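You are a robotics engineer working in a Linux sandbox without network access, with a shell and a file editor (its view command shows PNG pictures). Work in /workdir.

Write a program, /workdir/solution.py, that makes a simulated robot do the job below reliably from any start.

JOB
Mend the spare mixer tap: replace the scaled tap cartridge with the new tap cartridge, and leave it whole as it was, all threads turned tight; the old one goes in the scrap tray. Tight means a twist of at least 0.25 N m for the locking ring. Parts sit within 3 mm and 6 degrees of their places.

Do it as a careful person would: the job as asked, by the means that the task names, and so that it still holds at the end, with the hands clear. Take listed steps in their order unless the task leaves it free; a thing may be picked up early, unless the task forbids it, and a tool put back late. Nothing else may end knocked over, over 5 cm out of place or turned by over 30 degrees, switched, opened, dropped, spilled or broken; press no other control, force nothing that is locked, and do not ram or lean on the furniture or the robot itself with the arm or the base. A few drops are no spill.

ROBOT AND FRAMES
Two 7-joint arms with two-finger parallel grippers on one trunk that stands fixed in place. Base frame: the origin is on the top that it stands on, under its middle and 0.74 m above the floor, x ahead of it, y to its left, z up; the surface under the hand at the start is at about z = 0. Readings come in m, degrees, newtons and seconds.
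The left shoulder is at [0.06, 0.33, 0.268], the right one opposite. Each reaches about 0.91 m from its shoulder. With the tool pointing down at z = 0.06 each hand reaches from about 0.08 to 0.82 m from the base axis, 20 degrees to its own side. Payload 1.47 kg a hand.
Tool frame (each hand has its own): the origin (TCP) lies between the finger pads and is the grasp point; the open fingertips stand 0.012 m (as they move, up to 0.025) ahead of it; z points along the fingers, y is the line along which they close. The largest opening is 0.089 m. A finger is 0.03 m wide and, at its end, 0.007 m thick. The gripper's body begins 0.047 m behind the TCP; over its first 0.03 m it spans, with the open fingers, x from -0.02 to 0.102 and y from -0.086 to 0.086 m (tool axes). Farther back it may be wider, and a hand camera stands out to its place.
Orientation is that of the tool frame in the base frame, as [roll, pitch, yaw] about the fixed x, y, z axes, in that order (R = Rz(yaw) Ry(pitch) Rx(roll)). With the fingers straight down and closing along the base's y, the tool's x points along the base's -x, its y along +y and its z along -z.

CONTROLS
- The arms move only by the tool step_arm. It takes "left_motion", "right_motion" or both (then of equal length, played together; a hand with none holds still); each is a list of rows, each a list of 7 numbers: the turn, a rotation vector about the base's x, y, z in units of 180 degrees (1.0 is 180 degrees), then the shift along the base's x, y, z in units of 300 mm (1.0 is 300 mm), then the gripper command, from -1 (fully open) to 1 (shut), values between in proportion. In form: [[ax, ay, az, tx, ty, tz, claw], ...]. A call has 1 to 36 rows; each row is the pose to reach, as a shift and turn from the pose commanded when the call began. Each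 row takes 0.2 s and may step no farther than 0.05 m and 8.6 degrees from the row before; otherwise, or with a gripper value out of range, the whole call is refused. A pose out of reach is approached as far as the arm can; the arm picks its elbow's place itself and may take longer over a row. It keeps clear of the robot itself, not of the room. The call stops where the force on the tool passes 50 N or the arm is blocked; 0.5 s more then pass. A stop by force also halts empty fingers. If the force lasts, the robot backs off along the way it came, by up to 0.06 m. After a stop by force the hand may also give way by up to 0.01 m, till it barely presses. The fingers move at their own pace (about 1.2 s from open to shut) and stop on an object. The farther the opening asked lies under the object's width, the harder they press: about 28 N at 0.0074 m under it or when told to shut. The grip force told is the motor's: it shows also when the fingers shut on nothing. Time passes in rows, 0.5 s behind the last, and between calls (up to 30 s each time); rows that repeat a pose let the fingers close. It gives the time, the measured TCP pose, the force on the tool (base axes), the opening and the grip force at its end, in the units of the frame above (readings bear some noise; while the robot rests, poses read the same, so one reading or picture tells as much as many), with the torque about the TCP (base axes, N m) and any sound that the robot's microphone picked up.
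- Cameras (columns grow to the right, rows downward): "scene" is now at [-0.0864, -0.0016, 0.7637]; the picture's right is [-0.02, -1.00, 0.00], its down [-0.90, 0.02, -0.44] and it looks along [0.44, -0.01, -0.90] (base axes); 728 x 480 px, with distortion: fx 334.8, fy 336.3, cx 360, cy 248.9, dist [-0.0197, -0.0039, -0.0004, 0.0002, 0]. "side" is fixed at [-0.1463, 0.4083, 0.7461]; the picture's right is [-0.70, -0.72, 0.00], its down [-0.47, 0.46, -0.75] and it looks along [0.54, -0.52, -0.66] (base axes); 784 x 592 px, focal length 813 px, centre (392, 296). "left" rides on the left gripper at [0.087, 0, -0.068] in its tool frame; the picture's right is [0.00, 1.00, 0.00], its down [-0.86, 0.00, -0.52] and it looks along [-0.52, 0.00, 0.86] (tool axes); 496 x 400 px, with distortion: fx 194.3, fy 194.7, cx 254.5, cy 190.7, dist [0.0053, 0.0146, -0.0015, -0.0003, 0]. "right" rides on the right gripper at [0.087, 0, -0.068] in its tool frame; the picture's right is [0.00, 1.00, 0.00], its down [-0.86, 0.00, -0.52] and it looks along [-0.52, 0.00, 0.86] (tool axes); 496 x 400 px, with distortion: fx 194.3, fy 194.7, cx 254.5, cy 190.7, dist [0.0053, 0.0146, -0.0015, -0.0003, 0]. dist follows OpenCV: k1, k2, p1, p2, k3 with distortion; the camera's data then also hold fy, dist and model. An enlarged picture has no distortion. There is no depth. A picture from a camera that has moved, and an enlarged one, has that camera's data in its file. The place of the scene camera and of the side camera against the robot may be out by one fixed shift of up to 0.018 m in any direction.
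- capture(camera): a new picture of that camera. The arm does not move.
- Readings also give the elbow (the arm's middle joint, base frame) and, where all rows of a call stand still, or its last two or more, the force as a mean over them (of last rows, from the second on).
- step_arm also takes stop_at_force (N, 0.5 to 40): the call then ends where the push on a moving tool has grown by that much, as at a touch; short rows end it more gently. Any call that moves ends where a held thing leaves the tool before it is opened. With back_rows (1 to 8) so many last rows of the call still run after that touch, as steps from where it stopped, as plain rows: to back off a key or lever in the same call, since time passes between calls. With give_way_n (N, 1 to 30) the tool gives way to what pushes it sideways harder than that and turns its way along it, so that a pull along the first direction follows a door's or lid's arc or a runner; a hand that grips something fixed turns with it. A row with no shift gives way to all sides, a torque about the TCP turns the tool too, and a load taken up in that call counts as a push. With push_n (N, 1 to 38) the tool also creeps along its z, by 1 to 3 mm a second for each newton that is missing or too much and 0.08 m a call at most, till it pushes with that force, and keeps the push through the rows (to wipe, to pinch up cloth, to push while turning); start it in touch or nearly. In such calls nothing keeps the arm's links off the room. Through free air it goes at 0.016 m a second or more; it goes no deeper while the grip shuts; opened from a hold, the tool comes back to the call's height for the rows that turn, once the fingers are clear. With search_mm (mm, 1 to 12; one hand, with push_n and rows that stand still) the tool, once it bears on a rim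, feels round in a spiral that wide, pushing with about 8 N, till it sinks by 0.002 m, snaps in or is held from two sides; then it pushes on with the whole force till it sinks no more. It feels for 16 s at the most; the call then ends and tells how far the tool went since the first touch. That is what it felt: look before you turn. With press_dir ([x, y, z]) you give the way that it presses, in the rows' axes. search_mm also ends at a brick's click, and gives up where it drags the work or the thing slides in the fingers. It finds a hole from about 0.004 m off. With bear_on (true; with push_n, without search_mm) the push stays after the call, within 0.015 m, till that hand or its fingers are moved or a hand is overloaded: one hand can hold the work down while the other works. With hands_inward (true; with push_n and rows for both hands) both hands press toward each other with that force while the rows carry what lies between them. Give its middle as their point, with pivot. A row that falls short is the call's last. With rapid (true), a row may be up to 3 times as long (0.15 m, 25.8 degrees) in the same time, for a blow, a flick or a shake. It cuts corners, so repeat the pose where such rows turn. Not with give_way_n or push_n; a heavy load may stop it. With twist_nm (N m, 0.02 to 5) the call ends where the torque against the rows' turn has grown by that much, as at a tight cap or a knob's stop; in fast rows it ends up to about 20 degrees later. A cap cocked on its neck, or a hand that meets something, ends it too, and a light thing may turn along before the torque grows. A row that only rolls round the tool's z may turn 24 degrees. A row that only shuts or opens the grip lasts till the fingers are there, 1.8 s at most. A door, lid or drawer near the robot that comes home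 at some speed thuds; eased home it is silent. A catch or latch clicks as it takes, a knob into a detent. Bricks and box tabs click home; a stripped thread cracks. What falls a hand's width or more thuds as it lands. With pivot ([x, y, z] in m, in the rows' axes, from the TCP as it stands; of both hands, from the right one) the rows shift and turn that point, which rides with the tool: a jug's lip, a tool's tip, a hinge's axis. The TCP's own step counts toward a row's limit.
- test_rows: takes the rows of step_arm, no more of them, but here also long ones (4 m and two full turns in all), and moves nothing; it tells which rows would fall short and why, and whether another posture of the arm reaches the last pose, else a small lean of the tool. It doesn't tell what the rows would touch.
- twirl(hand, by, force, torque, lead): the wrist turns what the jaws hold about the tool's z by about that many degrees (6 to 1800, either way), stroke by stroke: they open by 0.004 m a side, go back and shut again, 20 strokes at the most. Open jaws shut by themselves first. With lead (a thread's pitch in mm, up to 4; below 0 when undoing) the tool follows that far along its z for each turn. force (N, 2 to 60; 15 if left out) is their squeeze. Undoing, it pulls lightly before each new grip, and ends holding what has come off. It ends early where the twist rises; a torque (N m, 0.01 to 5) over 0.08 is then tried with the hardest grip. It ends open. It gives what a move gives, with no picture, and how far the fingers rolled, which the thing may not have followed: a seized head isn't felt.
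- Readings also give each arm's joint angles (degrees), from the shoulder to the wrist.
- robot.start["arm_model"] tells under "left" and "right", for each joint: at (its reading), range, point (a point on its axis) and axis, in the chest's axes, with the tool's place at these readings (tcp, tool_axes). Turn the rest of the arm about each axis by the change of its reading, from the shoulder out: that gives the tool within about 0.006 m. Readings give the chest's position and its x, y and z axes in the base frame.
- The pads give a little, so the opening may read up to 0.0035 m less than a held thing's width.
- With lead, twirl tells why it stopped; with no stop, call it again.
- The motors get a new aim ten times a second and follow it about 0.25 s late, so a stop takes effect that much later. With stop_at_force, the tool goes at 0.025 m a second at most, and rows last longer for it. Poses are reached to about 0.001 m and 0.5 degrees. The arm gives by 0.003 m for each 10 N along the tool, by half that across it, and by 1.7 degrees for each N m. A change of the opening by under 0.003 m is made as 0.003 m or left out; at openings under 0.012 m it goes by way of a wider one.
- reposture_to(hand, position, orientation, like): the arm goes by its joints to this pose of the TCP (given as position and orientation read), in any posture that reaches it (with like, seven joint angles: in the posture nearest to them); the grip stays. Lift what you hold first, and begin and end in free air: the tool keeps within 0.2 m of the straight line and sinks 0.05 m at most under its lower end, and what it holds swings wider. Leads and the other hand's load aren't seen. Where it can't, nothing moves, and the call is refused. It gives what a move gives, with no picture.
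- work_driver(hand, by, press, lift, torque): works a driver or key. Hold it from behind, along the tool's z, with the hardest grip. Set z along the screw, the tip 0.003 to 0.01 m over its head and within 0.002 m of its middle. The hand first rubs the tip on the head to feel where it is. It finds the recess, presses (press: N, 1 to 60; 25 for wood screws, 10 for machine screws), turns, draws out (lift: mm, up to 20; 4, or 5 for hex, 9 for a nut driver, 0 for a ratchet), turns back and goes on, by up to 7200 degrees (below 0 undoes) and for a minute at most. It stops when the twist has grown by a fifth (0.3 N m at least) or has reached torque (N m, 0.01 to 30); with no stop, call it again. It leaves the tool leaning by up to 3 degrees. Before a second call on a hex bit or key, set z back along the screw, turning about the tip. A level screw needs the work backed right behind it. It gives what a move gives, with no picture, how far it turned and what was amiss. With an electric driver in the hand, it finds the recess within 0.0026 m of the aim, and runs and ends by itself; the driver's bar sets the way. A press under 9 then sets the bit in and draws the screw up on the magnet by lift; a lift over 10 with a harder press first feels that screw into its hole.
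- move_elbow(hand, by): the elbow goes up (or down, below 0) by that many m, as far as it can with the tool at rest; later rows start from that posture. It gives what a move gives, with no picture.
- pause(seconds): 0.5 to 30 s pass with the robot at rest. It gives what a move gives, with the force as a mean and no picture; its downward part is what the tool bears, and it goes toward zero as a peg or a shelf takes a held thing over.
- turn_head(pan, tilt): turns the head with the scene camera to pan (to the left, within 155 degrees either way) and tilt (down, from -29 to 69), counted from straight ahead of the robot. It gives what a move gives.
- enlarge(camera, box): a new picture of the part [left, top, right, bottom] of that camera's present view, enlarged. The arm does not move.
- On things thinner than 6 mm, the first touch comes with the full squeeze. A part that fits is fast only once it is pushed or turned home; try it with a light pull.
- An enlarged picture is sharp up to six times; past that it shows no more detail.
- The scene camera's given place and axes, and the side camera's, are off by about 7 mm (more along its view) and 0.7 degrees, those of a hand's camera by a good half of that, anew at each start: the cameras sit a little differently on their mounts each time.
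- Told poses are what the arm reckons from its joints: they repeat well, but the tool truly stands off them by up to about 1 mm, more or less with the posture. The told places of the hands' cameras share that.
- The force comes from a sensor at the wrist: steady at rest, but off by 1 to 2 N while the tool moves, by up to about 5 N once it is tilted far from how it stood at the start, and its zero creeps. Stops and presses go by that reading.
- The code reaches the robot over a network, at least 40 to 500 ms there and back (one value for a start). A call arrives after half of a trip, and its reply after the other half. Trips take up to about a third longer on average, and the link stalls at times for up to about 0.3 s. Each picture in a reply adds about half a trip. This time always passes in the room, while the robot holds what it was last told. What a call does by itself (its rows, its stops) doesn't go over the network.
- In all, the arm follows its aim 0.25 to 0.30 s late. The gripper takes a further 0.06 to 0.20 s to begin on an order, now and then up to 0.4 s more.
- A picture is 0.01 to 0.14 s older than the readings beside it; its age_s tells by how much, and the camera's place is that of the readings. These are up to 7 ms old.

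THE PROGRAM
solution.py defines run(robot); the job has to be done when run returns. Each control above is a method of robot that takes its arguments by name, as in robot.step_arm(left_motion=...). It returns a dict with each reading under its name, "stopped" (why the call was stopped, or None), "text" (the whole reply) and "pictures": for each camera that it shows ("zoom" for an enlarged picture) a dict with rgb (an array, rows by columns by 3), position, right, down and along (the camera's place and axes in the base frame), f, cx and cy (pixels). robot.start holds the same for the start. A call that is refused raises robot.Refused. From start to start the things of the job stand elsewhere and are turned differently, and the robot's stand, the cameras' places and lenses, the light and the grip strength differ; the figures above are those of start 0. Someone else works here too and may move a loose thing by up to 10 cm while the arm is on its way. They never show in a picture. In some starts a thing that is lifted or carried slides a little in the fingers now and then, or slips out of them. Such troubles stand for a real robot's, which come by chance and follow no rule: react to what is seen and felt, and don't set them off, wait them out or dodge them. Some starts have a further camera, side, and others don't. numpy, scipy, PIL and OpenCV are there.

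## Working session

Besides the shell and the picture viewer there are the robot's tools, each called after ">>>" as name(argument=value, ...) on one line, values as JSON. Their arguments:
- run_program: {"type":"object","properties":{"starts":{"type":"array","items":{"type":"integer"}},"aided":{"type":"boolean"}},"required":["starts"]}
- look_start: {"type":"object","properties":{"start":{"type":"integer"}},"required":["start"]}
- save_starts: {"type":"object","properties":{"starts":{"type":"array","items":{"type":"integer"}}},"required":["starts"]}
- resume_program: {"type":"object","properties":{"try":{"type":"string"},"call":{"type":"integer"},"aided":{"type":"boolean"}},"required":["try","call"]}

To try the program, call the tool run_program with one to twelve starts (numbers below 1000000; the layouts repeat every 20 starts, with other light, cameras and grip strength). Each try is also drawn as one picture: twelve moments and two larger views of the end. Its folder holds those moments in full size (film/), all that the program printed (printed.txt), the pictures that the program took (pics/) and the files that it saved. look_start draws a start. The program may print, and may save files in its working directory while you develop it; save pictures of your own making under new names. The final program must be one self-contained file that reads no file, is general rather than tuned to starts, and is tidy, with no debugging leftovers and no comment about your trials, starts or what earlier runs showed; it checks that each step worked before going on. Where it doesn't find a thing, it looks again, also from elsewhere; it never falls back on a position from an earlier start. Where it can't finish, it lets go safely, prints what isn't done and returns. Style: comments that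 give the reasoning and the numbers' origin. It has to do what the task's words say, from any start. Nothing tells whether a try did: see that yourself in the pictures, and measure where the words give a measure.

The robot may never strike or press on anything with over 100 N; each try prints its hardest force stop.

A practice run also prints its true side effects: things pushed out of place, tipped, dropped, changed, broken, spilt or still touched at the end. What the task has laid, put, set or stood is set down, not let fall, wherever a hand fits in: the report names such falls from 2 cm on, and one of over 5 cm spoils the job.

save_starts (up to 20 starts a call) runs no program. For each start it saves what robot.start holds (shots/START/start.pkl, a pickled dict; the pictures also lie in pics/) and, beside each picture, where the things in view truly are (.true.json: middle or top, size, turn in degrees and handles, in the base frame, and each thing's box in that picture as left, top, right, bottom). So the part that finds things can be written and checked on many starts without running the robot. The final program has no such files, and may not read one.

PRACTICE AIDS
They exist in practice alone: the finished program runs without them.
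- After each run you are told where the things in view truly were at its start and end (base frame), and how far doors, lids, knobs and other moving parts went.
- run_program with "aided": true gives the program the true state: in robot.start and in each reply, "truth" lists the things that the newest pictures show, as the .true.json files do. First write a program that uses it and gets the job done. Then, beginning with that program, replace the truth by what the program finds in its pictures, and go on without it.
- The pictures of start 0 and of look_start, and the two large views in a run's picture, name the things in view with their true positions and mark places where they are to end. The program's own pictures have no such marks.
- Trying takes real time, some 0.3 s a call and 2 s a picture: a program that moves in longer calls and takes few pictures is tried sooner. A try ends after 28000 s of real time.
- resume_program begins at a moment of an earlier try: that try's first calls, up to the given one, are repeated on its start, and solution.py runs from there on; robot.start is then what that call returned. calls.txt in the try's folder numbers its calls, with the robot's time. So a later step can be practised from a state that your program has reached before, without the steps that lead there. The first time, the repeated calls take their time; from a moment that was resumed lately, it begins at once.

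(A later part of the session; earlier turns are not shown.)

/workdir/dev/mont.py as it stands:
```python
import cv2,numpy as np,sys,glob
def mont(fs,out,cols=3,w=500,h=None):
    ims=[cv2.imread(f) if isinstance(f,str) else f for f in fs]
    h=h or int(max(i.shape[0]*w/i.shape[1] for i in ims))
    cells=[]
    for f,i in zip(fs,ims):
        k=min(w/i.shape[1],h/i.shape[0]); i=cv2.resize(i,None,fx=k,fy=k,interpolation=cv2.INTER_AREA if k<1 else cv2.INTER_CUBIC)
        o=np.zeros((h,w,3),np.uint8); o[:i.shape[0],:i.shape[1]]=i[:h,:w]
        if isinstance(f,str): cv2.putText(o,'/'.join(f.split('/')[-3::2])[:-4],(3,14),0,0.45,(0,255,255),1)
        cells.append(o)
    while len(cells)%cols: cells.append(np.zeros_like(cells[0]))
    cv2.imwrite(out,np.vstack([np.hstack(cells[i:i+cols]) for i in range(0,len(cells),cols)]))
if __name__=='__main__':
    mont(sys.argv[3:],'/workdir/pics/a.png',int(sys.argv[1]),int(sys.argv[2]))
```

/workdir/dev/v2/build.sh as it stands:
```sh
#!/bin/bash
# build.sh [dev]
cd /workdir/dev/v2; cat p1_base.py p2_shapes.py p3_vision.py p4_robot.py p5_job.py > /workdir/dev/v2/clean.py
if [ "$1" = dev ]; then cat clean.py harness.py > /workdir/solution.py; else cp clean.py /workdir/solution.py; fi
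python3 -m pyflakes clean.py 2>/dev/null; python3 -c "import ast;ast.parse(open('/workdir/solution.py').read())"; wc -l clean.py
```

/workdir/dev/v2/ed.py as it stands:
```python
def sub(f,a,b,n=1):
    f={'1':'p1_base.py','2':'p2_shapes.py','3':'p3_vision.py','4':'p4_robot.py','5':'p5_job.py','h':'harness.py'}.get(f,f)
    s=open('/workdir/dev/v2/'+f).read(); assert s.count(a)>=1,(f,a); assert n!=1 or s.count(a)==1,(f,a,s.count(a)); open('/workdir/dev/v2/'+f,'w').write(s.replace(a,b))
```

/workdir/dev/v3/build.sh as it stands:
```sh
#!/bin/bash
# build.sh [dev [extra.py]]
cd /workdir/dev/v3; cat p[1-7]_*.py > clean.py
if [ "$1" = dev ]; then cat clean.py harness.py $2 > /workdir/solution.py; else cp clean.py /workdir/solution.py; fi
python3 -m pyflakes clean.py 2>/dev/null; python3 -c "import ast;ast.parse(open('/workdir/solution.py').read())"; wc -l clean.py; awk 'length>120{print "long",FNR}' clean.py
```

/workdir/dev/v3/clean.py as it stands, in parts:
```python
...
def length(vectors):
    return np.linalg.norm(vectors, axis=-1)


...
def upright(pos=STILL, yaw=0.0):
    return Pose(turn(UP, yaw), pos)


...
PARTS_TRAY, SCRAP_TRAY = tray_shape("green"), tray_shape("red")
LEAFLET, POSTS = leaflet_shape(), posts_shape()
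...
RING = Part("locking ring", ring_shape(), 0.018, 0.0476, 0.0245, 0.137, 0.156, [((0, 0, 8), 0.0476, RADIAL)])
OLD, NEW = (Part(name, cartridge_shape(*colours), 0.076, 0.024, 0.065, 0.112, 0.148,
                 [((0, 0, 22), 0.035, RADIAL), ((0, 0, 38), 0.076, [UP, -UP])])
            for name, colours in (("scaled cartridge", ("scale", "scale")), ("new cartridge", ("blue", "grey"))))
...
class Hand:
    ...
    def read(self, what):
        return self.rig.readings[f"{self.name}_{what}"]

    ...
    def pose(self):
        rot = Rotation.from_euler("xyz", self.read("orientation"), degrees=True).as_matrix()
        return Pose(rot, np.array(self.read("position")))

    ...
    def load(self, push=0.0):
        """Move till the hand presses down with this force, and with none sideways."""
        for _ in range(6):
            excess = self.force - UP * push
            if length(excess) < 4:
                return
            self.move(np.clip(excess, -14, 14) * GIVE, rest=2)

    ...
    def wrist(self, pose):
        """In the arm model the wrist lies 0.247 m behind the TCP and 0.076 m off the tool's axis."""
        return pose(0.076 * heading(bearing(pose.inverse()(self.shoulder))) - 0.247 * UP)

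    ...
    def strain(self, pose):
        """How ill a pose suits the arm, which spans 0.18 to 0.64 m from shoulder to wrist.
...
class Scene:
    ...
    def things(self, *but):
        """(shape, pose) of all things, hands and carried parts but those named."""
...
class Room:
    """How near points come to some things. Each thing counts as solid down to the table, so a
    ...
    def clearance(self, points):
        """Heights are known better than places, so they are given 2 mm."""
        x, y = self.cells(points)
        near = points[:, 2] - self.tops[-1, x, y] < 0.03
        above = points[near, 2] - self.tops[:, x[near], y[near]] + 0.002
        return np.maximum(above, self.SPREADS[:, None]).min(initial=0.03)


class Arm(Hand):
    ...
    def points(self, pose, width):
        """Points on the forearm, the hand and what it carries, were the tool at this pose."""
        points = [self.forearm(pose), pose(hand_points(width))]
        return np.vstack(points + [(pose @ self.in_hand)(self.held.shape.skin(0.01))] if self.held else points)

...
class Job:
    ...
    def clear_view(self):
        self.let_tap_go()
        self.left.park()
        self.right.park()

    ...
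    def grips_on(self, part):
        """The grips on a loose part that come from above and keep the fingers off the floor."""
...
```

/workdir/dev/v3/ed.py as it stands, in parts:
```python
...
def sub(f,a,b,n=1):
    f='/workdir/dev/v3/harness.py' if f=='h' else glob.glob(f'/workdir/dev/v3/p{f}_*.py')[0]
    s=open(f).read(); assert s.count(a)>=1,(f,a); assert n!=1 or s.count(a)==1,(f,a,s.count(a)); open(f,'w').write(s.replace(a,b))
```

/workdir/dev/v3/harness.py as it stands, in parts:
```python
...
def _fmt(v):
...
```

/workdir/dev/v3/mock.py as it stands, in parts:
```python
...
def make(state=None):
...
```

```bash
cd /workdir/dev/v3; cat harness.py drops.py mock.py o.py rep.sh ed.py
```

```text
# ======================= development harness (not part of the final program) =======================
import pickle as _pk, time as _tm, traceback as _tb
_LOG=open('log.txt','w'); _J=[]; _N=[0,0]; _TRUTH={}
def _log(*a): print(*a,file=_LOG,flush=True)
def _fmt(v):
    if isinstance(v,(Part,Arm)): return v.name
    if isinstance(v,Match): return f'<{_fmt(v.pose)} s={v.score:.2f}>'
    if isinstance(v,Grip): return f'<{_fmt(v.pose)} w={v.width*1000:.0f} use={v.use} c={v.cost:.2f}>'
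    if isinstance(v,Pose): return f'({v.pos[0]*1000:.1f},{v.pos[1]*1000:.1f},{v.pos[2]*1000:.1f}|{v.yaw:.1f},{v.tilt:.1f})'
    if isinstance(v,(float,np.floating)): return f'{v:.4g}'
    if isinstance(v,np.ndarray): return str(np.round(v,3).tolist()) if v.size<4 else f'[{len(v)}]'
    if isinstance(v,(list,tuple)): return '['+','.join(_fmt(x) for x in v)+']' if len(v)<4 else f'[{len(v)}]'
    if isinstance(v,(str,int,bool,type(None),np.bool_)): return str(v)
    return type(v).__name__
_D=[0]
def _state():
    s=_J[0].scene; nm={POSTS:'POSTS',LEAFLET:'LEAFLET',PARTS_TRAY:'PARTS_TRAY',SCRAP_TRAY:'SCRAP_TRAY'}; pn={HANDLE:'HANDLE',DOME:'DOME',RING:'RING',OLD:'OLD',NEW:'NEW',None:None}
    T=lambda p:None if p is None else (p.rot,p.pos)
    return dict(tap=T(s.tap),fitted=[pn[p] for p in s.fitted],loose={pn[p]:T(q) for p,q in s.loose.items()},around={nm[p]:T(q) for p,q in s.around.items()},
        arms=[dict(pose=T(a.pose),gap=a.gap,asked=a.asked_gap,held=pn[a.held],in_hand=T(a.in_hand),grip=a.grip and (T(a.grip.pose),*a.grip[1:]),q=a.read('joint angles')) for a in s.arms],
        way_out=[T(p) for p in _J[0].way_out],fix=T(_J[0].scout.eyes.fix))
def _wrap(cls,name,after=None):
    f=getattr(cls,name)
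    def g(self,*a,**k):
        _log('  '*_D[0]+f'{_N[0]} {self.name[0]+"." if isinstance(self,Arm) else ""}{name}({",".join(_fmt(x) for x in a)})'); _D[0]+=1
        if name in('regroup','pick_up','hand_over','set_down'): _pk.dump(dict(_state(),bench=_J[0].bench),open(f'state{_N[0]:04d}.pkl','wb'))
        try: r=f(self,*a,**k)
        except Exception as e:
            if not getattr(e,'_seen',0): e._seen=1; _log('  '*_D[0]+f'!! {_N[0]} {type(e).__name__}: {e} | at {_fmt(_J[0].left.pose)} gap {_J[0].left.gap}')
            raise
        finally: _D[0]-=1
        t=(_fmt(r) if r is not None else '')+(' '+after(self,*a) if after else '')
        if t: _log('  '*_D[0]+'  -> '+t)
        return r
    setattr(cls,name,g)
for _n in 'look_round hold_tap let_tap_go grip_on_tap pick_up set_down pull unscrew take_off scrap bring push start_thread screw tighten press put_on check_seated regroup wind_up hand_over fetch'.split(): _wrap(Job,_n)
for _n in 'choose let_go get_clear close_on'.split(): _wrap(Arm,_n)
for _n in 'calibrate measure_on_tap measure_loose measure_in_hand seek examine examine_tap'.split(): _wrap(Scout,_n)
for _n in ('find_tap','measure_tap','measure_spout'): _wrap(Scout,_n,lambda s,*a:_fmt(s.scene.tap))
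_wrap(Scout,'measure_tray',lambda s,*a:_fmt(s.scene.around[SCRAP_TRAY]))
_wrap(Scout,'find_part',lambda s,p,*a:f'FOUND {p.name} '+('fitted' if p in s.scene.fitted else _fmt(s.scene.loose[p])))
_wrap(Eyes,'calibrate',lambda s,*a:_fmt(s.fix.pos*1000))
_call=Rig.call
def _c(self,control,**k):
    r=_call(self,control,**k); _N[0]+=1
    ex=[l[:150] for l in r['text'].split('\n') if not l.startswith(('left_','right_','time_s','chest','head','left joints','right joints')) and 'of its own' not in l and 'stops so far' not in l and l!='taken' and 'every row' not in l]
    for t in r.get('truth') or []:
        if 'centre' in t: _TRUTH[t['name']]=t
    if control in('step_arm','pause') and _J:
        h=_J[0].right if 'right_motion' in k else _J[0].left
        _log('  '*_D[0]+f'. {_N[0]} {h.name[0]} {_fmt(h.pose)} F={np.round(h.force,1).tolist()} T={h.twist:.2f} g={h.gap} t={r["time_s"]} q={[round(x) for x in h.read("joint angles")]}')
    if ex: _log('  '*_D[0]+f'# {_N[0]} {control} {ex}')
    return r
Rig.call=_c
_view=Eyes.view
def _v(self,name,picture,rgb,screens):
    v=_view(self,name,picture,rgb,screens); v.k=_N[0]; v.im=np.ascontiguousarray(rgb[:,:,::-1])
    cv2.imwrite(f'raw{v.k:04d}.png',v.im)
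    _pk.dump(dict(name=name,f=v.f,centre=v.centre,camera=(v.camera.rot,v.camera.pos),tool=(self.hand.pose.rot,self.hand.pose.pos),gap=self.hand.gap,truth=dict(_TRUTH),state=_state()),open(f'raw{v.k:04d}.pkl','wb'))
    return v
Eyes.view=_v
def _draw(v,shape,m,tag):
    _log('  '*_D[0]+f'~ v{v.k:04d} {tag}')
    if m.pose is not None:
        P,_,_=shape.outline(m.pose.inverse()(v.camera.pos)); ok=v.shows(m.pose(P),[(shape,m.pose)]); v.im=v.im.copy()
        for q in v.pixels(m.pose(P[ok])): cv2.circle(v.im,(int(q[0]*16),int(q[1]*16)),12,(0,255,0),-1,cv2.LINE_AA,4)
    cv2.imwrite(f'v{v.k:04d}.jpg',v.im)
_search,_refine=View.search,View.refine; _IN=[0]
def _s(self,shape,*a,**k):
    _IN[0]+=1; t=_tm.process_time(); r=_search(self,shape,*a,**k); _IN[0]-=1
    sec=[m.score for m in r[1:] if length(m.pose.pos-r[0].pose.pos)>0.004]+[0]
    _draw(self,shape,r[0],f'search {_fmt(r[0])} 2nd {sec[0]:.2f} {_tm.process_time()-t:.1f}s'); return r
def _r(self,shape,*a,**k):
    r=_refine(self,shape,*a,**k)
    if not _IN[0]: _draw(self,shape,r,f'refine {_fmt(r)}')
    return r
View.search,View.refine=_s,_r
_init=Job.__init__
def _i(self,robot): _init(self,robot); _J.append(self)
Job.__init__=_i
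_run=run
def run(robot):
    try: _run(robot)
    except Exception: _log(_tb.format_exc()); print(_tb.format_exc()[-700:])
    _log('END calls',_N[0],'cpu',_tm.process_time())

# ---- practice only: let each part fall once on purpose, to exercise the recovery
_RNG=[None]; _TODO=[]; _rise=Arm.rise
def _drop(self,height=TRAVEL):
    if self.held in _TODO and self.name=='left' and self.pose.pos[2]<height-0.03:
        part=self.held; _TODO.remove(part); r=_RNG[0]
        up=r.uniform(0.03,0.15); side=r.normal(0,0.004,2)
        self.go(Pose(turn(heading(r.uniform(0,360)),abs(r.normal(0,12))*(up>0.05))@self.pose.rot,self.pose.pos+UP*up+at(side,0)*(up>0.05)),step=0.015)
        _log(f'DROP {part.name} from {up:.3f}')
        self.move(gap=min(self.grip.width+0.03,OPEN)); self.move(gap=0)
        self.check_hold()
    _rise(self,height)
Arm.rise=_drop
def _run(robot):
    job=Job(robot); _RNG[0]=np.random.default_rng(int(abs(job.left.pose.pos[0]*1e5+job.right.pose.pos[1]*1e7+robot.start['pictures']['scene']['rgb'].sum())))
    job.look_round(); job.insist(job.scout.calibrate)
    def recover(part):
        if part in job.scene.fitted: job.detach(part)
        job.fetch(part); job.set_aside(job.left)
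    for part in (NEW,HANDLE,DOME,RING,OLD):
        _TODO.append(part)
        try: job.insist(job.scrap if part is OLD else recover,part); _log('RESULT ok',part.name); print('ok',part.name)
        except (Failed,robot.Refused) as e:
            _log('RESULT FAIL',part.name,e); print('FAIL',part.name,e); job.wind_up()
            if part in job.scene.fitted or job.scene.lies_on_tap(part) or job.left.held: break
    job.wind_up()
import os; os.environ['OMP_NUM_THREADS']='1'
import pickle,glob,sys,time
exec(open('/workdir/dev/v3/clean.py').read())
os.makedirs('/tmp/mock',exist_ok=True); os.chdir('/tmp/mock')
exec(open('/workdir/dev/v3/harness.py').read())
class Fake:
    class Refused(Exception): pass
    def __init__(s):
        s.start=pickle.load(open(sorted(glob.glob('/workdir/shots/*/start.pkl'))[0],'rb')); s.r=dict(s.start,text='',stopped=None); s.job=None
    def step_arm(s,**k):
        r=s.r=dict(s.r,stopped=None)
        for h in ('left','right'):
            if h+'_motion' in k:
                row=np.array(k[h+'_motion'][-1]); arm=getattr(s.job,h)
                R=turn(row[:3],180)@Rotation.from_euler('xyz',r[h+'_orientation'],degrees=True).as_matrix()
                sh=row[3:6]*0.3
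                if k.get('stop_at_force')==3: sh=sh*20/32; r['stopped']='touch'
                r[h+'_orientation']=Rotation.from_matrix(R).as_euler('xyz',degrees=True).tolist(); r[h+'_position']=(r[h+'_position']+sh).tolist()
                g=(1-row[6])/2*OPEN; r[h+'_finger_gap']=round(g,4) if g>0 else (0.0228 if h=='right' and s.job.way_out else arm.grip.width)
                q=list(r[h+'_joint angles']); q[6]=arm.side*arm.roll(Pose(R,np.array(r[h+'_position']))); r[h+'_joint angles']=q
        return r
    def test_rows(s,**k): return dict(text='every row is in reach')
    def pause(s,**k): return s.r
def P(t): return None if t is None else Pose(*t)
def make(state=None):
    rb=Fake(); _J.clear(); job=rb.job=Job(rb); sc=job.scene
    job.scout.measure_in_hand=lambda: job.left.held_pose
    job.scout.measure_loose=lambda p: sc.loose[p]
    job.scout.measure_spout=job.scout.measure_tap=lambda: None
    job.scout.measure_tray=lambda t: None
    job.scout.measure_on_tap=lambda p: sc.tap.shifted(UP*p.seat)
    if state:
        G=globals(); sc.tap=P(state['tap']); sc.fitted=[G[n] for n in state['fitted']]; sc.loose={G[n]:P(t) for n,t in state['loose'].items()}; sc.around={G[n]:P(t) for n,t in state['around'].items()}; job.bench=state['bench']
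    return job
if __name__=='__main__':
    cases=[(HANDLE,Pose(turn(heading(-173+90),155.8)@turn(UP,0),np.array([.4167,.0739,.0615]))),(DOME,Pose(turn(AHEAD,180),np.array([.543,.349,.028]))),(NEW,Pose(turn(heading(65+90),90),np.array([.3475,.240,.0215]))),
       (RING,RING.shape.resting(turn(AHEAD,90)).shifted(np.array([.25,.17,0]))),(HANDLE,HANDLE.shape.resting(turn(AHEAD,90)).shifted(np.array([.22,.15,0]))),(RING,Pose(turn(AHEAD,14),np.array([.3295,.085,.150]))),(RING,upright(np.array([.22,.15,0])))]
    cases[0]=(HANDLE,Pose(turn(UP,-10)@turn(LEFT,24.2)@turn(AHEAD,180),np.array([.4167,.0739,.0615])))
    for part,pose in cases:
        job=make(); sc=job.scene; sc.tap=upright(np.array([.3295,.085,0]),-85); sc.fitted=[OLD]
        sc.around.update({PARTS_TRAY:upright(np.array([.357,.3,0]),8.5),SCRAP_TRAY:upright(np.array([.35,-.22,0]),79),LEAFLET:upright(np.array([.51,0,0]),-95)})
        pl=grid(np.array([.3,.15,0]),.3,.01); job.bench=(pl,np.full(len(pl),0.2)); job.clear_view()
        sc.loose={part:pose}; t=time.time(); _log('=====',part.name)
        try: job.fetch(part); job.bring(part); job.wind_up()
        except (Mishap,Failed) as e: print('ERR',e)
        print(part.name,f'{time.time()-t:.1f}s')
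import os; os.environ['OMP_NUM_THREADS']='1'
import sys,time,pickle; sys.path.insert(0,'/workdir/dev')
for p in ('p1_base','p2_shapes','p3_vision'): exec(open(f'/workdir/dev/v3/{p}.py').read())
from mont import mont
def load(run,k,screens=()):
    d=pickle.load(open(f'/workdir/runs/{run}/raw{k:04d}.pkl','rb')); im=cv2.imread(f'/workdir/runs/{run}/raw{k:04d}.png')
    v=View(d['name'],im[:,:,::-1],d['f'],d['centre'],Pose(*d['camera']),[(hand_shape(d['gap'],False),Pose(*d['tool'])),*screens]); v.d=d; v.im=im; return v
def draw(v,shape,pose,k=1,col=(0,255,0),im=None):
    if im is None: im=cv2.resize(v.im,None,fx=k,fy=k,interpolation=cv2.INTER_CUBIC)
    P,T,W=shape.outline(pose.inverse()(v.camera.pos)); ok=v.shows(pose(P),[(shape,pose)])
    for q in v.pixels(pose(P[ok])): cv2.circle(im,tuple(int(a) for a in ((q+0.5)*k-0.5)*16),16,col,-1,cv2.LINE_AA,4)
    return im
def f(m,part=None):
    if m.pose is None: return 'none'
    low=f' low {m.pose(part.shape.skin())[:,2].min()*1000:.1f}' if part else ''
    return f'{np.round(m.pose.pos*1000,1).tolist()} yaw {m.pose.yaw:.0f} tilt {m.pose.tilt:.1f} az {bearing(m.pose.rot[:,2]):.0f} s={m.score:.2f}{low}'
#!/bin/bash
# rep.sh NNN : short report on a batch
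cd /workdir/runs
for d in $1_*; do echo "=== $d $(tail -1 $d/log.txt)"; grep -E '!!|leant|out of reach|thud|crack|left the tool|blocked|Traceback|Error|fall short' $d/log.txt | sed 's/^ *//' | cut -c1-${2:-190} | head -${3:-12}; done
import glob
def sub(f,a,b,n=1):
    f='/workdir/dev/v3/harness.py' if f=='h' else glob.glob(f'/workdir/dev/v3/p{f}_*.py')[0]
    s=open(f).read(); assert s.count(a)>=1,(f,a); assert n!=1 or s.count(a)==1,(f,a,s.count(a)); open(f,'w').write(s.replace(a,b))
```

```bash
cd /workdir/dev/v3; python3 - <<'E'
from ed import sub
sub('2','''        The part can be stood up from a grip that keeps the hand above its bottom.
''','''        The part can be stood up from a grip that keeps the hand above its bottom. Failing that, a
        grip from well below leaves its top free for the other hand.
''')
sub('2','''cost = 1.5 + 0.003 * length(pose.lean) if stands else 2.5 + 0.003 * pose.tilt''','''cost = 1.5 + 0.003 * length(pose.lean) if stands else 2.5 + 0.04 * max(0, pose.tilt - 60)''')
E
./build.sh dev drops.py; time python3 mock.py; grep -E '=====|pick_up|hand_over|set_down|-> <|!!' /tmp/mock/log.txt | cut -c1-150
```

```text
1843 clean.py
tap handle 5.5s
dome cover 6.5s
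new cartridge 5.6s
locking ring 6.9s
tap handle 3.7s
locking ring 3.9s
locking ring 4.0s
===== tap handle
  4 pick_up(tap handle)
      -> <(413.0,75.5,56.8|-39.1,166.6) w=44 use=2 c=2.23>
  10 hand_over()
      -> <(350.0,0.0,370.0|0.0,90.0) w=44 use=2 c=1.26>
      -> <(333.2,-40.9,321.2|59.5,119.0) w=20 use=1 c=1.24>
  25 set_down(right,[900],[900])
      -> <(181.1,-40.0,34.3|60.0,165.0) w=20 use=1 c=0.18>
  33 pick_up(tap handle)
      -> <(210.0,10.0,26.0|-120.0,180.0) w=44 use=0 c=0.02>
  46 set_down(left,[900],[900])
      -> <(200.0,30.0,26.0|-150.0,180.0) w=44 use=0 c=0.18>
===== dome cover
  58 pick_up(dome cover)
      -> <(543.0,349.0,28.7|0.0,180.0) w=55 use=2 c=2.30>
  64 hand_over()
      -> <(350.0,0.0,370.0|-0.0,90.0) w=55 use=2 c=0.01>
      -> <(350.0,-26.2,370.0|-0.0,90.0) w=55 use=0 c=0.00>
  78 set_down(right,[900],[900])
      -> <(180.0,50.0,25.5|45.0,180.0) w=55 use=0 c=0.19>
  86 pick_up(dome cover)
      -> <(180.0,50.0,25.5|-30.0,180.0) w=55 use=0 c=0.00>
  99 set_down(left,[900],[900])
      -> <(190.0,40.0,25.5|-30.0,180.0) w=55 use=0 c=0.19>
===== new cartridge
  111 pick_up(new cartridge)
      -> <(361.6,273.2,35.5|-120.0,134.8) w=35 use=1 c=1.74>
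  117 set_down(left,[900],[900])
      -> <(190.0,-14.1,36.1|-90.0,135.0) w=35 use=1 c=0.20>
  123 pick_up(new cartridge)
      -> <(190.0,-0.0,65.0|-75.0,180.0) w=24 use=0 c=0.00>
  137 set_down(left,[900],[900])
      -> <(370.0,260.0,69.0|-15.0,180.0) w=24 use=0 c=0.18>
===== locking ring
  150 pick_up(locking ring)
      -> <(250.0,167.7,36.3|-90.0,165.0) w=48 use=2 c=4.16>
  156 hand_over()
  156 set_down(left,[900],[900])
      -> <(188.9,48.0,36.3|-120.0,165.0) w=48 use=2 c=0.18>
  162 pick_up(locking ring)
      -> <(191.4,52.4,30.5|-120.0,165.0) w=48 use=2 c=2.84>
  169 hand_over()
      -> <(350.0,0.0,370.0|-90.0,135.0) w=48 use=2 c=0.01>
      -> <(350.0,-19.1,373.5|0.0,120.0) w=48 use=0 c=0.00>
  182 set_down(right,[900],[900])
      -> <(180.0,50.0,24.5|60.0,180.0) w=48 use=0 c=0.19>
  190 pick_up(locking ring)
      -> <(180.0,50.0,24.5|-30.0,180.0) w=48 use=0 c=0.00>
  203 set_down(left,[900],[900])
      -> <(190.0,40.0,24.5|-30.0,180.0) w=48 use=0 c=0.19>
===== tap handle
  215 pick_up(tap handle)
      -> <(191.6,150.5,29.8|180.0,165.0) w=31 use=2 c=3.44>
  222 hand_over()
      -> <(350.0,0.0,370.0|180.0,135.0) w=31 use=2 c=1.42>
      -> <(408.0,-17.1,397.6|10.7,135.0) w=20 use=1 c=1.42>
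  236 set_down(right,[900],[900])
      -> <(200.0,90.0,46.6|90.0,180.0) w=20 use=1 c=0.18>
  245 pick_up(tap handle)
      -> <(200.0,30.0,26.0|90.0,180.0) w=44 use=0 c=0.02>
  260 set_down(left,[900],[900])
      -> <(200.0,30.0,26.0|-150.0,180.0) w=44 use=0 c=0.18>
===== locking ring
  272 pick_up(locking ring)
      -> <(329.5,78.5,176.0|-59.2,166.0) w=48 use=1 c=1.48>
  297 set_down(left,[746],[746])
      -> <(370.0,270.0,30.7|-60.0,180.0) w=48 use=1 c=0.19>
  303 pick_up(locking ring)
      -> <(370.0,270.0,28.5|-60.0,180.0) w=48 use=0 c=0.00>
  325 set_down(left,[900],[900])
      -> <(190.0,40.0,24.5|-30.0,180.0) w=48 use=0 c=0.19>
===== locking ring
  337 pick_up(locking ring)
      -> <(220.0,150.0,24.5|180.0,180.0) w=48 use=0 c=0.00>
  343 set_down(right,[900],[900])
      -> <(180.0,50.0,24.5|60.0,180.0) w=48 use=0 c=0.19>
  351 pick_up(locking ring)
      -> <(180.0,50.0,24.5|-30.0,180.0) w=48 use=0 c=0.00>
  364 set_down(left,[900],[900])
      -> <(190.0,40.0,24.5|-30.0,180.0) w=48 use=0 c=0.19>
real	0m36.359s
user	0m34.916s
sys	0m0.325s
```

```bash
cd /workdir/dev/v3; cat > t.py <<'E'
exec(open('mock.py').read().split("if __name__")[0])
job=make(); sc=job.scene; sc.tap=upright(np.array([.3295,.085,0]),-85); sc.fitted=[OLD]
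sc.around.update({PARTS_TRAY:upright(np.array([.357,.3,0]),8.5),SCRAP_TRAY:upright(np.array([.35,-.22,0]),79),LEAFLET:upright(np.array([.51,0,0]),-95)})
job.clear_view(); sc.loose={RING:upright(np.array([.22,.15,0]))}
gs=job.grips_on(RING); print(len(gs),len(RING.other_grips)); room=Room(sc.things(RING,job.left)); L=job.left
import collections
print(collections.Counter((g.use,round(float(length(g.pose.lean)))) for g in gs))
print(collections.Counter((g.use,round(float(length(g.pose.lean)))) for g in RING.other_grips))
for g in gs[::6]:
    print(g.use,_fmt(g.pose),round(float(length(L.wrist(g.pose)-L.shoulder)),3),round(L.strain(g.pose),2),room.clearance(L.points(g.pose,g.width)))
E
python3 t.py
```

```text
40 1728
Counter({(0, 0): 20, (1, 0): 20})
Counter({(2, 165): 144, (2, 150): 144, (2, 135): 144, (2, 120): 144, (2, 105): 144, (2, 90): 144, (2, 75): 144, (2, 60): 144, (2, 45): 144, (2, 30): 144, (2, 15): 144, (2, 180): 72, (2, 0): 48, (1, 0): 24})
0 (220.0,150.0,24.5|0.0,180.0) 0.165 inf 0.0
0 (220.0,150.0,24.5|120.0,180.0) 0.165 inf 0.0
0 (220.0,150.0,24.5|-150.0,180.0) 0.165 inf 0.0
0 (220.0,150.0,24.5|-30.0,180.0) 0.165 inf 0.0
1 (220.0,150.0,26.7|165.0,180.0) 0.165 inf 0.0
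1 (220.0,150.0,26.7|-75.0,180.0) 0.165 inf 0.0
1 (220.0,150.0,26.7|15.0,180.0) 0.165 inf 0.0
```

>>> run_program(starts=[0,3], aided=true)

```text
start 0: the program ran to its end; ended at 513 s after 296 calls; force stops 0; side effects: tap cartridge is still touched; picture: runs/025_start0/film.png
truly, at the start (base frame, m): spare mixer tap middle [0.246, 0.057, 0.074], turned -90.0 degrees; new tap cartridge middle [0.339, 0.224, 0.042], turned -92.0 degrees; dome cover middle [0.246, 0.087, 0.148], turned -90.0 degrees; tap handle middle [0.246, 0.053, 0.182], turned -90.0 degrees; scrap tray top [0.278, -0.184, 0.004], turned -87.0 degrees; leaflet middle [0.548, 0.03, 0.133], turned -81.0 degrees; parts tray middle [0.286, 0.28, 0.006], turned -92.0 degrees; scrap tray middle [0.278, -0.184, 0.006], turned -87.0 degrees
truly, at the end (base frame, m): spare mixer tap middle [0.246, 0.057, 0.074], turned -90.0 degrees; new tap cartridge middle [0.329, 0.463, 0.336], turned 169.0 degrees; dome cover middle [0.246, 0.087, 0.148], turned -90.0 degrees; tap handle middle [0.246, 0.053, 0.182], turned -90.0 degrees; scrap tray top [0.278, -0.184, 0.004], turned -87.0 degrees; parts tray middle [0.286, 0.28, 0.006], turned -92.0 degrees; scrap tray middle [0.278, -0.184, 0.006], turned -87.0 degrees
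FAIL new cartridge the fingers missed the new cartridge
While clearing away: the new cartridge did not come down on a level top.
While clearing away: the new cartridge did not come down on a level top.

start 3: the program ran to its end; ended at 1068 s after 605 calls; force stops 0; side effects: tap handle was dropped, not set down; tap cartridge was dropped, not set down; tap nut was dropped, not set down; picture: runs/025_start3/film.png
truly, at the start (base frame, m): spare mixer tap middle [0.322, 0.151, 0.074], turned -83.0 degrees; new tap cartridge middle [0.315, 0.37, 0.042], turned -85.0 degrees; dome cover middle [0.318, 0.181, 0.148], turned -83.0 degrees; tap handle middle [0.322, 0.147, 0.182], turned -83.0 degrees; scrap tray top [0.234, -0.105, 0.004], turned -78.0 degrees; leaflet middle [0.514, 0.119, 0.133], turned -92.0 degrees
truly, at the end (base frame, m): spare mixer tap middle [0.321, 0.151, 0.074], turned -81.0 degrees; new tap cartridge middle [0.401, 0.38, 0.038], turned -54.0 degrees; locking ring middle [0.387, 0.223, 0.025], turned -127.0 degrees; dome cover middle [0.41, 0.51, 0.014], turned 32.0 degrees; tap handle middle [0.499, 0.456, 0.016], turned 29.0 degrees; scaled tap cartridge middle [0.233, -0.105, 0.042], turned -35.0 degrees; scrap tray top [0.234, -0.105, 0.004], turned -78.0 degrees; parts tray middle [0.255, 0.42, 0.006], turned -85.0 degrees
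ok new cartridge
ok tap handle
ok dome cover
FAIL locking ring the locking ring lies where no hand can grip it
ok scaled cartridge
```

```bash
cd /workdir/runs; grep -vE '^\s*\. ' 025_start0/log.txt | sed -n '/DROP/,$p' | cut -c1-200 | head -120
```

```text
DROP new cartridge from 0.034
    !! 51 Mishap: the new cartridge left the fingers | at (340.7,223.4,103.0|-30.0,179.7) gap 0.0
51 regroup(new cartridge)
  52 r.get_clear()
  52 l.get_clear()
    52 l.let_go()
  55 find_part(new cartridge,[0.341, 0.223, 0.103])
    ~ v0059 search <(326.7,230.2,21.5|-121.2,90.0) s=0.47> 2nd 0.34 2.1s
    59 examine(new cartridge,[0.294, 0.25, 0.021])
      ~ v0060 search <(326.4,232.2,18.0|-120.9,87.5) s=0.51> 2nd 0.49 2.6s
      -> <(326.4,232.2,18.0|-120.9,87.5) s=0.51>
    60 examine(new cartridge,[0.312, 0.234, 0.04])
      ~ v0061 search <(327.5,229.0,28.6|-121.4,92.2) s=0.58> 2nd 0.46 2.5s
      -> <(327.5,229.0,28.6|-121.4,92.2) s=0.58>
    ->  FOUND new cartridge (327.5,229.0,28.6|-121.4,92.2)
61 fetch(new cartridge)
  61 pick_up(new cartridge)
    61 let_tap_go()
    61 l.choose([116],Room,0.065)
      -> <(313.4,235.6,39.9|-26.8,151.0) w=35 use=2 c=2.42>
    65 measure_loose(new cartridge)
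      ~ v0066 search <(327.4,230.6,24.1|-121.4,96.1) s=0.62> 2nd 0.38 0.4s
      -> (327.4,230.6,24.1|-121.4,96.1)
    66 l.close_on(new cartridge,(327.4,230.6,24.1|-121.4,96.1),<(312.7,237.7,36.7|-27.4,154.7) w=35 use=2 c=2.42>)
  71 hand_over()
    71 let_tap_go()
    71 measure_in_hand()
      ~ v0072 search <(322.7,235.5,232.8|-121.3,117.8) s=0.69> 2nd 0.62 0.4s
      -> (322.1,234.4,232.6|-121.3,117.8)
    72 l.choose([96],Room)
      -> <(350.0,0.0,370.0|90.0,120.0) w=35 use=2 c=0.03>
    76 measure_in_hand()
      ~ v0077 search <(351.1,-5.8,351.1|-0.5,84.8) s=0.60> 2nd 0.00 0.3s
      -> (350.7,-5.8,351.1|-0.5,84.8)
    77 r.choose([24],Room,0.1)
      -> <(350.2,-70.5,357.0|-0.5,95.2) w=24 use=0 c=0.02>
    80 r.close_on(new cartridge,(350.7,-5.8,351.1|-0.5,84.8),<(350.2,-70.5,357.0|-0.5,95.2) w=24 use=0 c=0.02>)
      # 82 step_arm ["stopped in row 13 (right hand): the force on the tool changed by as much as was asked; the commanded pose now lies on the row's line, as far along as "]
      !! 82 Mishap: the right hand met something on its way | at (350.9,2.2,369.3|90.1,120.2) gap 0.0348
82 regroup(new cartridge)
  83 r.get_clear()
  84 l.get_clear()
  87 find_tap()
    87 seek(tap,[Shape],[9],[0.247, 0.087, 0.0],0.25,0.006)
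      ~ v0095 search <(246.4,86.8,0.0|-89.5,0.0) s=0.51> 2nd 0.18 4.8s
      ~ v0096 refine <(246.4,86.9,0.0|-89.8,0.0) s=0.55>
      -> (246.4,86.9,0.0|-89.8,0.0)
    ->  (246.4,86.9,0.0|-89.8,0.0)
96 fetch(new cartridge)
  96 hand_over()
    96 let_tap_go()
    96 measure_in_hand()
      ~ v0097 search <(236.3,82.2,282.3|117.2,140.2) s=0.56> 2nd 0.29 0.4s
      -> (236.0,82.9,282.3|117.2,140.2)
    97 l.choose([96],Room)
      -> <(350.0,0.0,370.0|90.0,120.0) w=35 use=2 c=0.03>
    104 measure_in_hand()
      ~ v0105 search <(350.2,-4.7,350.6|-0.4,84.1) s=0.62> 2nd 0.30 0.3s
      -> (350.8,-4.7,350.6|-0.4,84.1)
    105 r.choose([24],Room,0.1)
      -> <(350.3,-69.3,357.3|-0.4,95.9) w=24 use=0 c=0.02>
    108 r.close_on(new cartridge,(350.8,-4.7,350.6|-0.4,84.1),<(350.3,-69.3,357.3|-0.4,95.9) w=24 use=0 c=0.02>)
      !! 114 Mishap: the fingers missed the new cartridge | at (350.1,0.2,370.6|89.7,120.3) gap 0.0348
114 regroup(new cartridge)
  115 r.get_clear()
    115 r.let_go()
  123 l.get_clear()
  126 find_tap()
    126 seek(tap,[Shape],[9],[0.246, 0.087, 0.0],0.25,0.006)
      ~ v0134 search <(246.0,87.1,0.0|-89.3,0.0) s=0.50> 2nd 0.26 4.9s
      ~ v0135 refine <(246.4,87.2,0.0|-89.9,0.0) s=0.55>
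      -> (246.4,87.2,0.0|-89.9,0.0)
    ->  (246.4,87.2,0.0|-89.9,0.0)
135 fetch(new cartridge)
  135 hand_over()
    135 let_tap_go()
    135 measure_in_hand()
      ~ v0136 search <(237.4,82.6,278.9|117.5,149.1) s=0.57> 2nd 0.50 0.4s
      -> (237.6,82.2,278.9|117.5,149.1)
    136 l.choose([96],Room)
      -> <(350.0,0.0,370.0|90.0,105.0) w=35 use=2 c=0.02>
    143 measure_in_hand()
      ~ v0144 search <(351.2,-18.0,353.5|-0.7,73.1) s=0.62> 2nd 0.50 0.4s
      -> (351.0,-18.4,354.5|-0.7,74.0)
    144 r.choose([24],Room,0.1)
      -> <(350.3,-80.9,372.4|-0.7,106.0) w=24 use=0 c=0.03>
    147 r.close_on(new cartridge,(351.0,-18.4,354.5|-0.7,74.0),<(350.3,-80.9,372.4|-0.7,106.0) w=24 use=0 c=0.03>)
      !! 150 Mishap: the fingers missed the new cartridge | at (350.3,-0.5,369.6|90.1,104.7) gap 0.0348
150 regroup(new cartridge)
  151 r.get_clear()
    151 r.let_go()
  153 l.get_clear()
  156 find_tap()
    156 seek(tap,[Shape],[9],[0.246, 0.087, 0.0],0.25,0.006)
      ~ v0164 search <(246.4,86.9,0.0|-89.3,0.0) s=0.48> 2nd 0.26 4.9s
      ~ v0165 refine <(246.5,86.9,0.0|-89.8,0.0) s=0.54>
      -> (246.5,86.9,0.0|-89.8,0.0)
    ->  (246.5,86.9,0.0|-89.8,0.0)
165 fetch(new cartridge)
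  165 hand_over()
    165 let_tap_go()
    165 measure_in_hand()
      ~ v0166 search <(236.2,82.3,278.9|117.7,150.1) s=0.58> 2nd 0.35 0.4s
      -> (236.2,82.5,278.8|117.7,149.6)
    166 l.choose([96],Room)
      -> <(350.0,0.0,370.0|90.0,105.0) w=35 use=2 c=0.02>
    173 measure_in_hand()
      ~ v0174 search <(351.0,-17.4,354.6|-0.4,74.4) s=0.51> 2nd 0.51 0.4s
      -> (350.8,-17.5,355.4|-0.4,74.3)
    174 r.choose([24],Room,0.1)
      -> <(350.4,-80.1,373.0|-0.4,105.7) w=24 use=0 c=0.02>
    177 r.close_on(new cartridge,(350.8,-17.5,355.4|-0.4,74.3),<(350.4,-80.1,373.0|-0.4,105.7) w=24 use=0 c=0.02>)
      !! 182 Mishap: the fingers missed the new cartridge | at (350.0,0.4,370.7|89.9,105.0) gap 0.0348
182 regroup(new cartridge)
  183 r.get_clear()
    183 r.let_go()
  185 l.get_clear()
  188 find_tap()
    188 seek(tap,[Shape],[9],[0.247, 0.087, 0.0],0.25,0.006)
      ~ v0196 search <(246.3,87.0,0.0|-89.4,0.0) s=0.49> 2nd 0.26 5.0s
```

View /workdir/runs/025_start0/film.png

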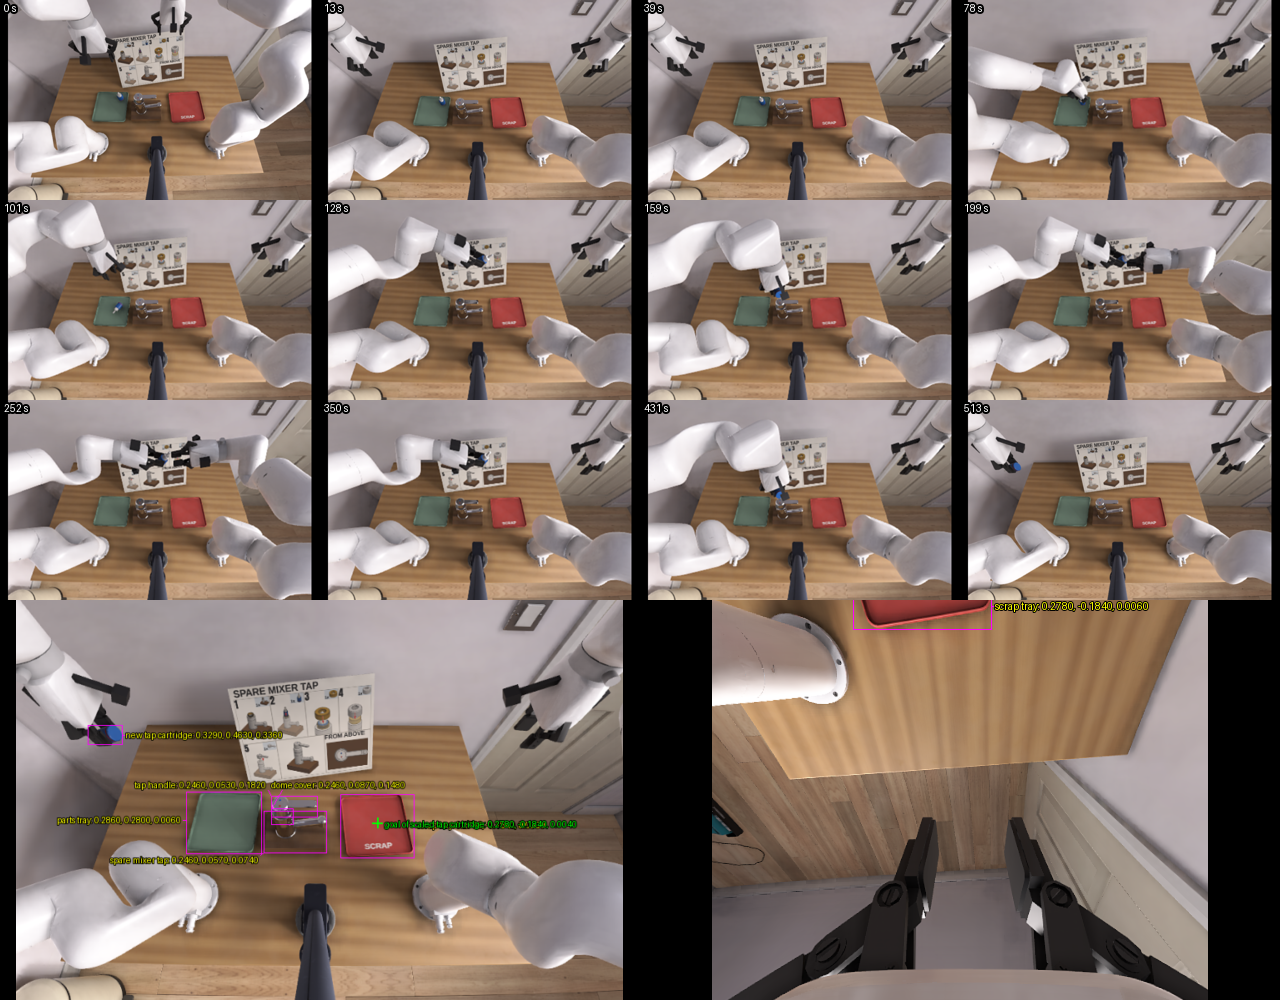

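```bash
cd /workdir/runs/025_start0; python3 /workdir/dev/mont.py 3 496 v0059.jpg v0060.jpg v0061.jpg v0066.jpg v0072.jpg v0077.jpg v0097.jpg v0105.jpg v0144.jpg; python3 - <<'E'
import pickle
for k in (59,60,61,66,72,77,105,144):
    d=pickle.load(open(f'raw{k:04d}.pkl','rb')); print(k,[ (n,t) for n,t in d['truth'].items() if 'new' in n], d['camera'][1].round(3))
E
ls /workdir/pics/a.png /workdir/dev/pics/a.png
```

```text
59 [('new tap cartridge', {'name': 'new tap cartridge', 'centre': [0.294, 0.251, 0.021], 'size': [0.035, 0.035, 0.076], 'yaw': -121.0, 'tilt': 90, 'foot_top_z': [-0.003, 0.046]})] [0.297 0.152 0.368]
60 [('new tap cartridge', {'name': 'new tap cartridge', 'centre': [0.294, 0.251, 0.021], 'size': [0.035, 0.035, 0.076], 'yaw': -121.0, 'tilt': 90, 'foot_top_z': [-0.003, 0.046]})] [0.297 0.152 0.368]
61 [('new tap cartridge', {'name': 'new tap cartridge', 'centre': [0.294, 0.251, 0.021], 'size': [0.035, 0.035, 0.076], 'yaw': -121.0, 'tilt': 90, 'foot_top_z': [-0.003, 0.046]})] [0.297 0.152 0.368]
66 [('new tap cartridge', {'name': 'new tap cartridge', 'centre': [0.294, 0.251, 0.021], 'size': [0.035, 0.035, 0.076], 'yaw': -121.0, 'tilt': 90, 'foot_top_z': [-0.003, 0.046]})] [0.422 0.152 0.118]
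72 [('new tap cartridge', {'name': 'new tap cartridge', 'centre': [0.295, 0.252, 0.233], 'size': [0.035, 0.035, 0.076], 'yaw': -121.0, 'tilt': 90, 'foot_top_z': [0.209, 0.257]})] [0.399 0.179 0.278]
77 [('new tap cartridge', {'name': 'new tap cartridge', 'centre': [0.35, -0.028, 0.37], 'size': [0.035, 0.035, 0.076], 'yaw': 29.0, 'tilt': 54, 'foot_top_z': [0.327, 0.412]})] [0.353 0.102 0.332]
105 [('new tap cartridge', {'name': 'new tap cartridge', 'centre': [0.35, -0.027, 0.37], 'size': [0.035, 0.035, 0.076], 'yaw': 30.0, 'tilt': 51, 'foot_top_z': [0.327, 0.413]})] [0.353 0.103 0.333]
144 [('new tap cartridge', {'name': 'new tap cartridge', 'centre': [0.35, -0.027, 0.376], 'size': [0.035, 0.035, 0.076], 'yaw': 37.0, 'tilt': 33, 'foot_top_z': [0.331, 0.422]})] [0.354 0.088 0.306]
/workdir/pics/a.pngls: cannot access '/workdir/dev/pics/a.png': No such file or directory
```

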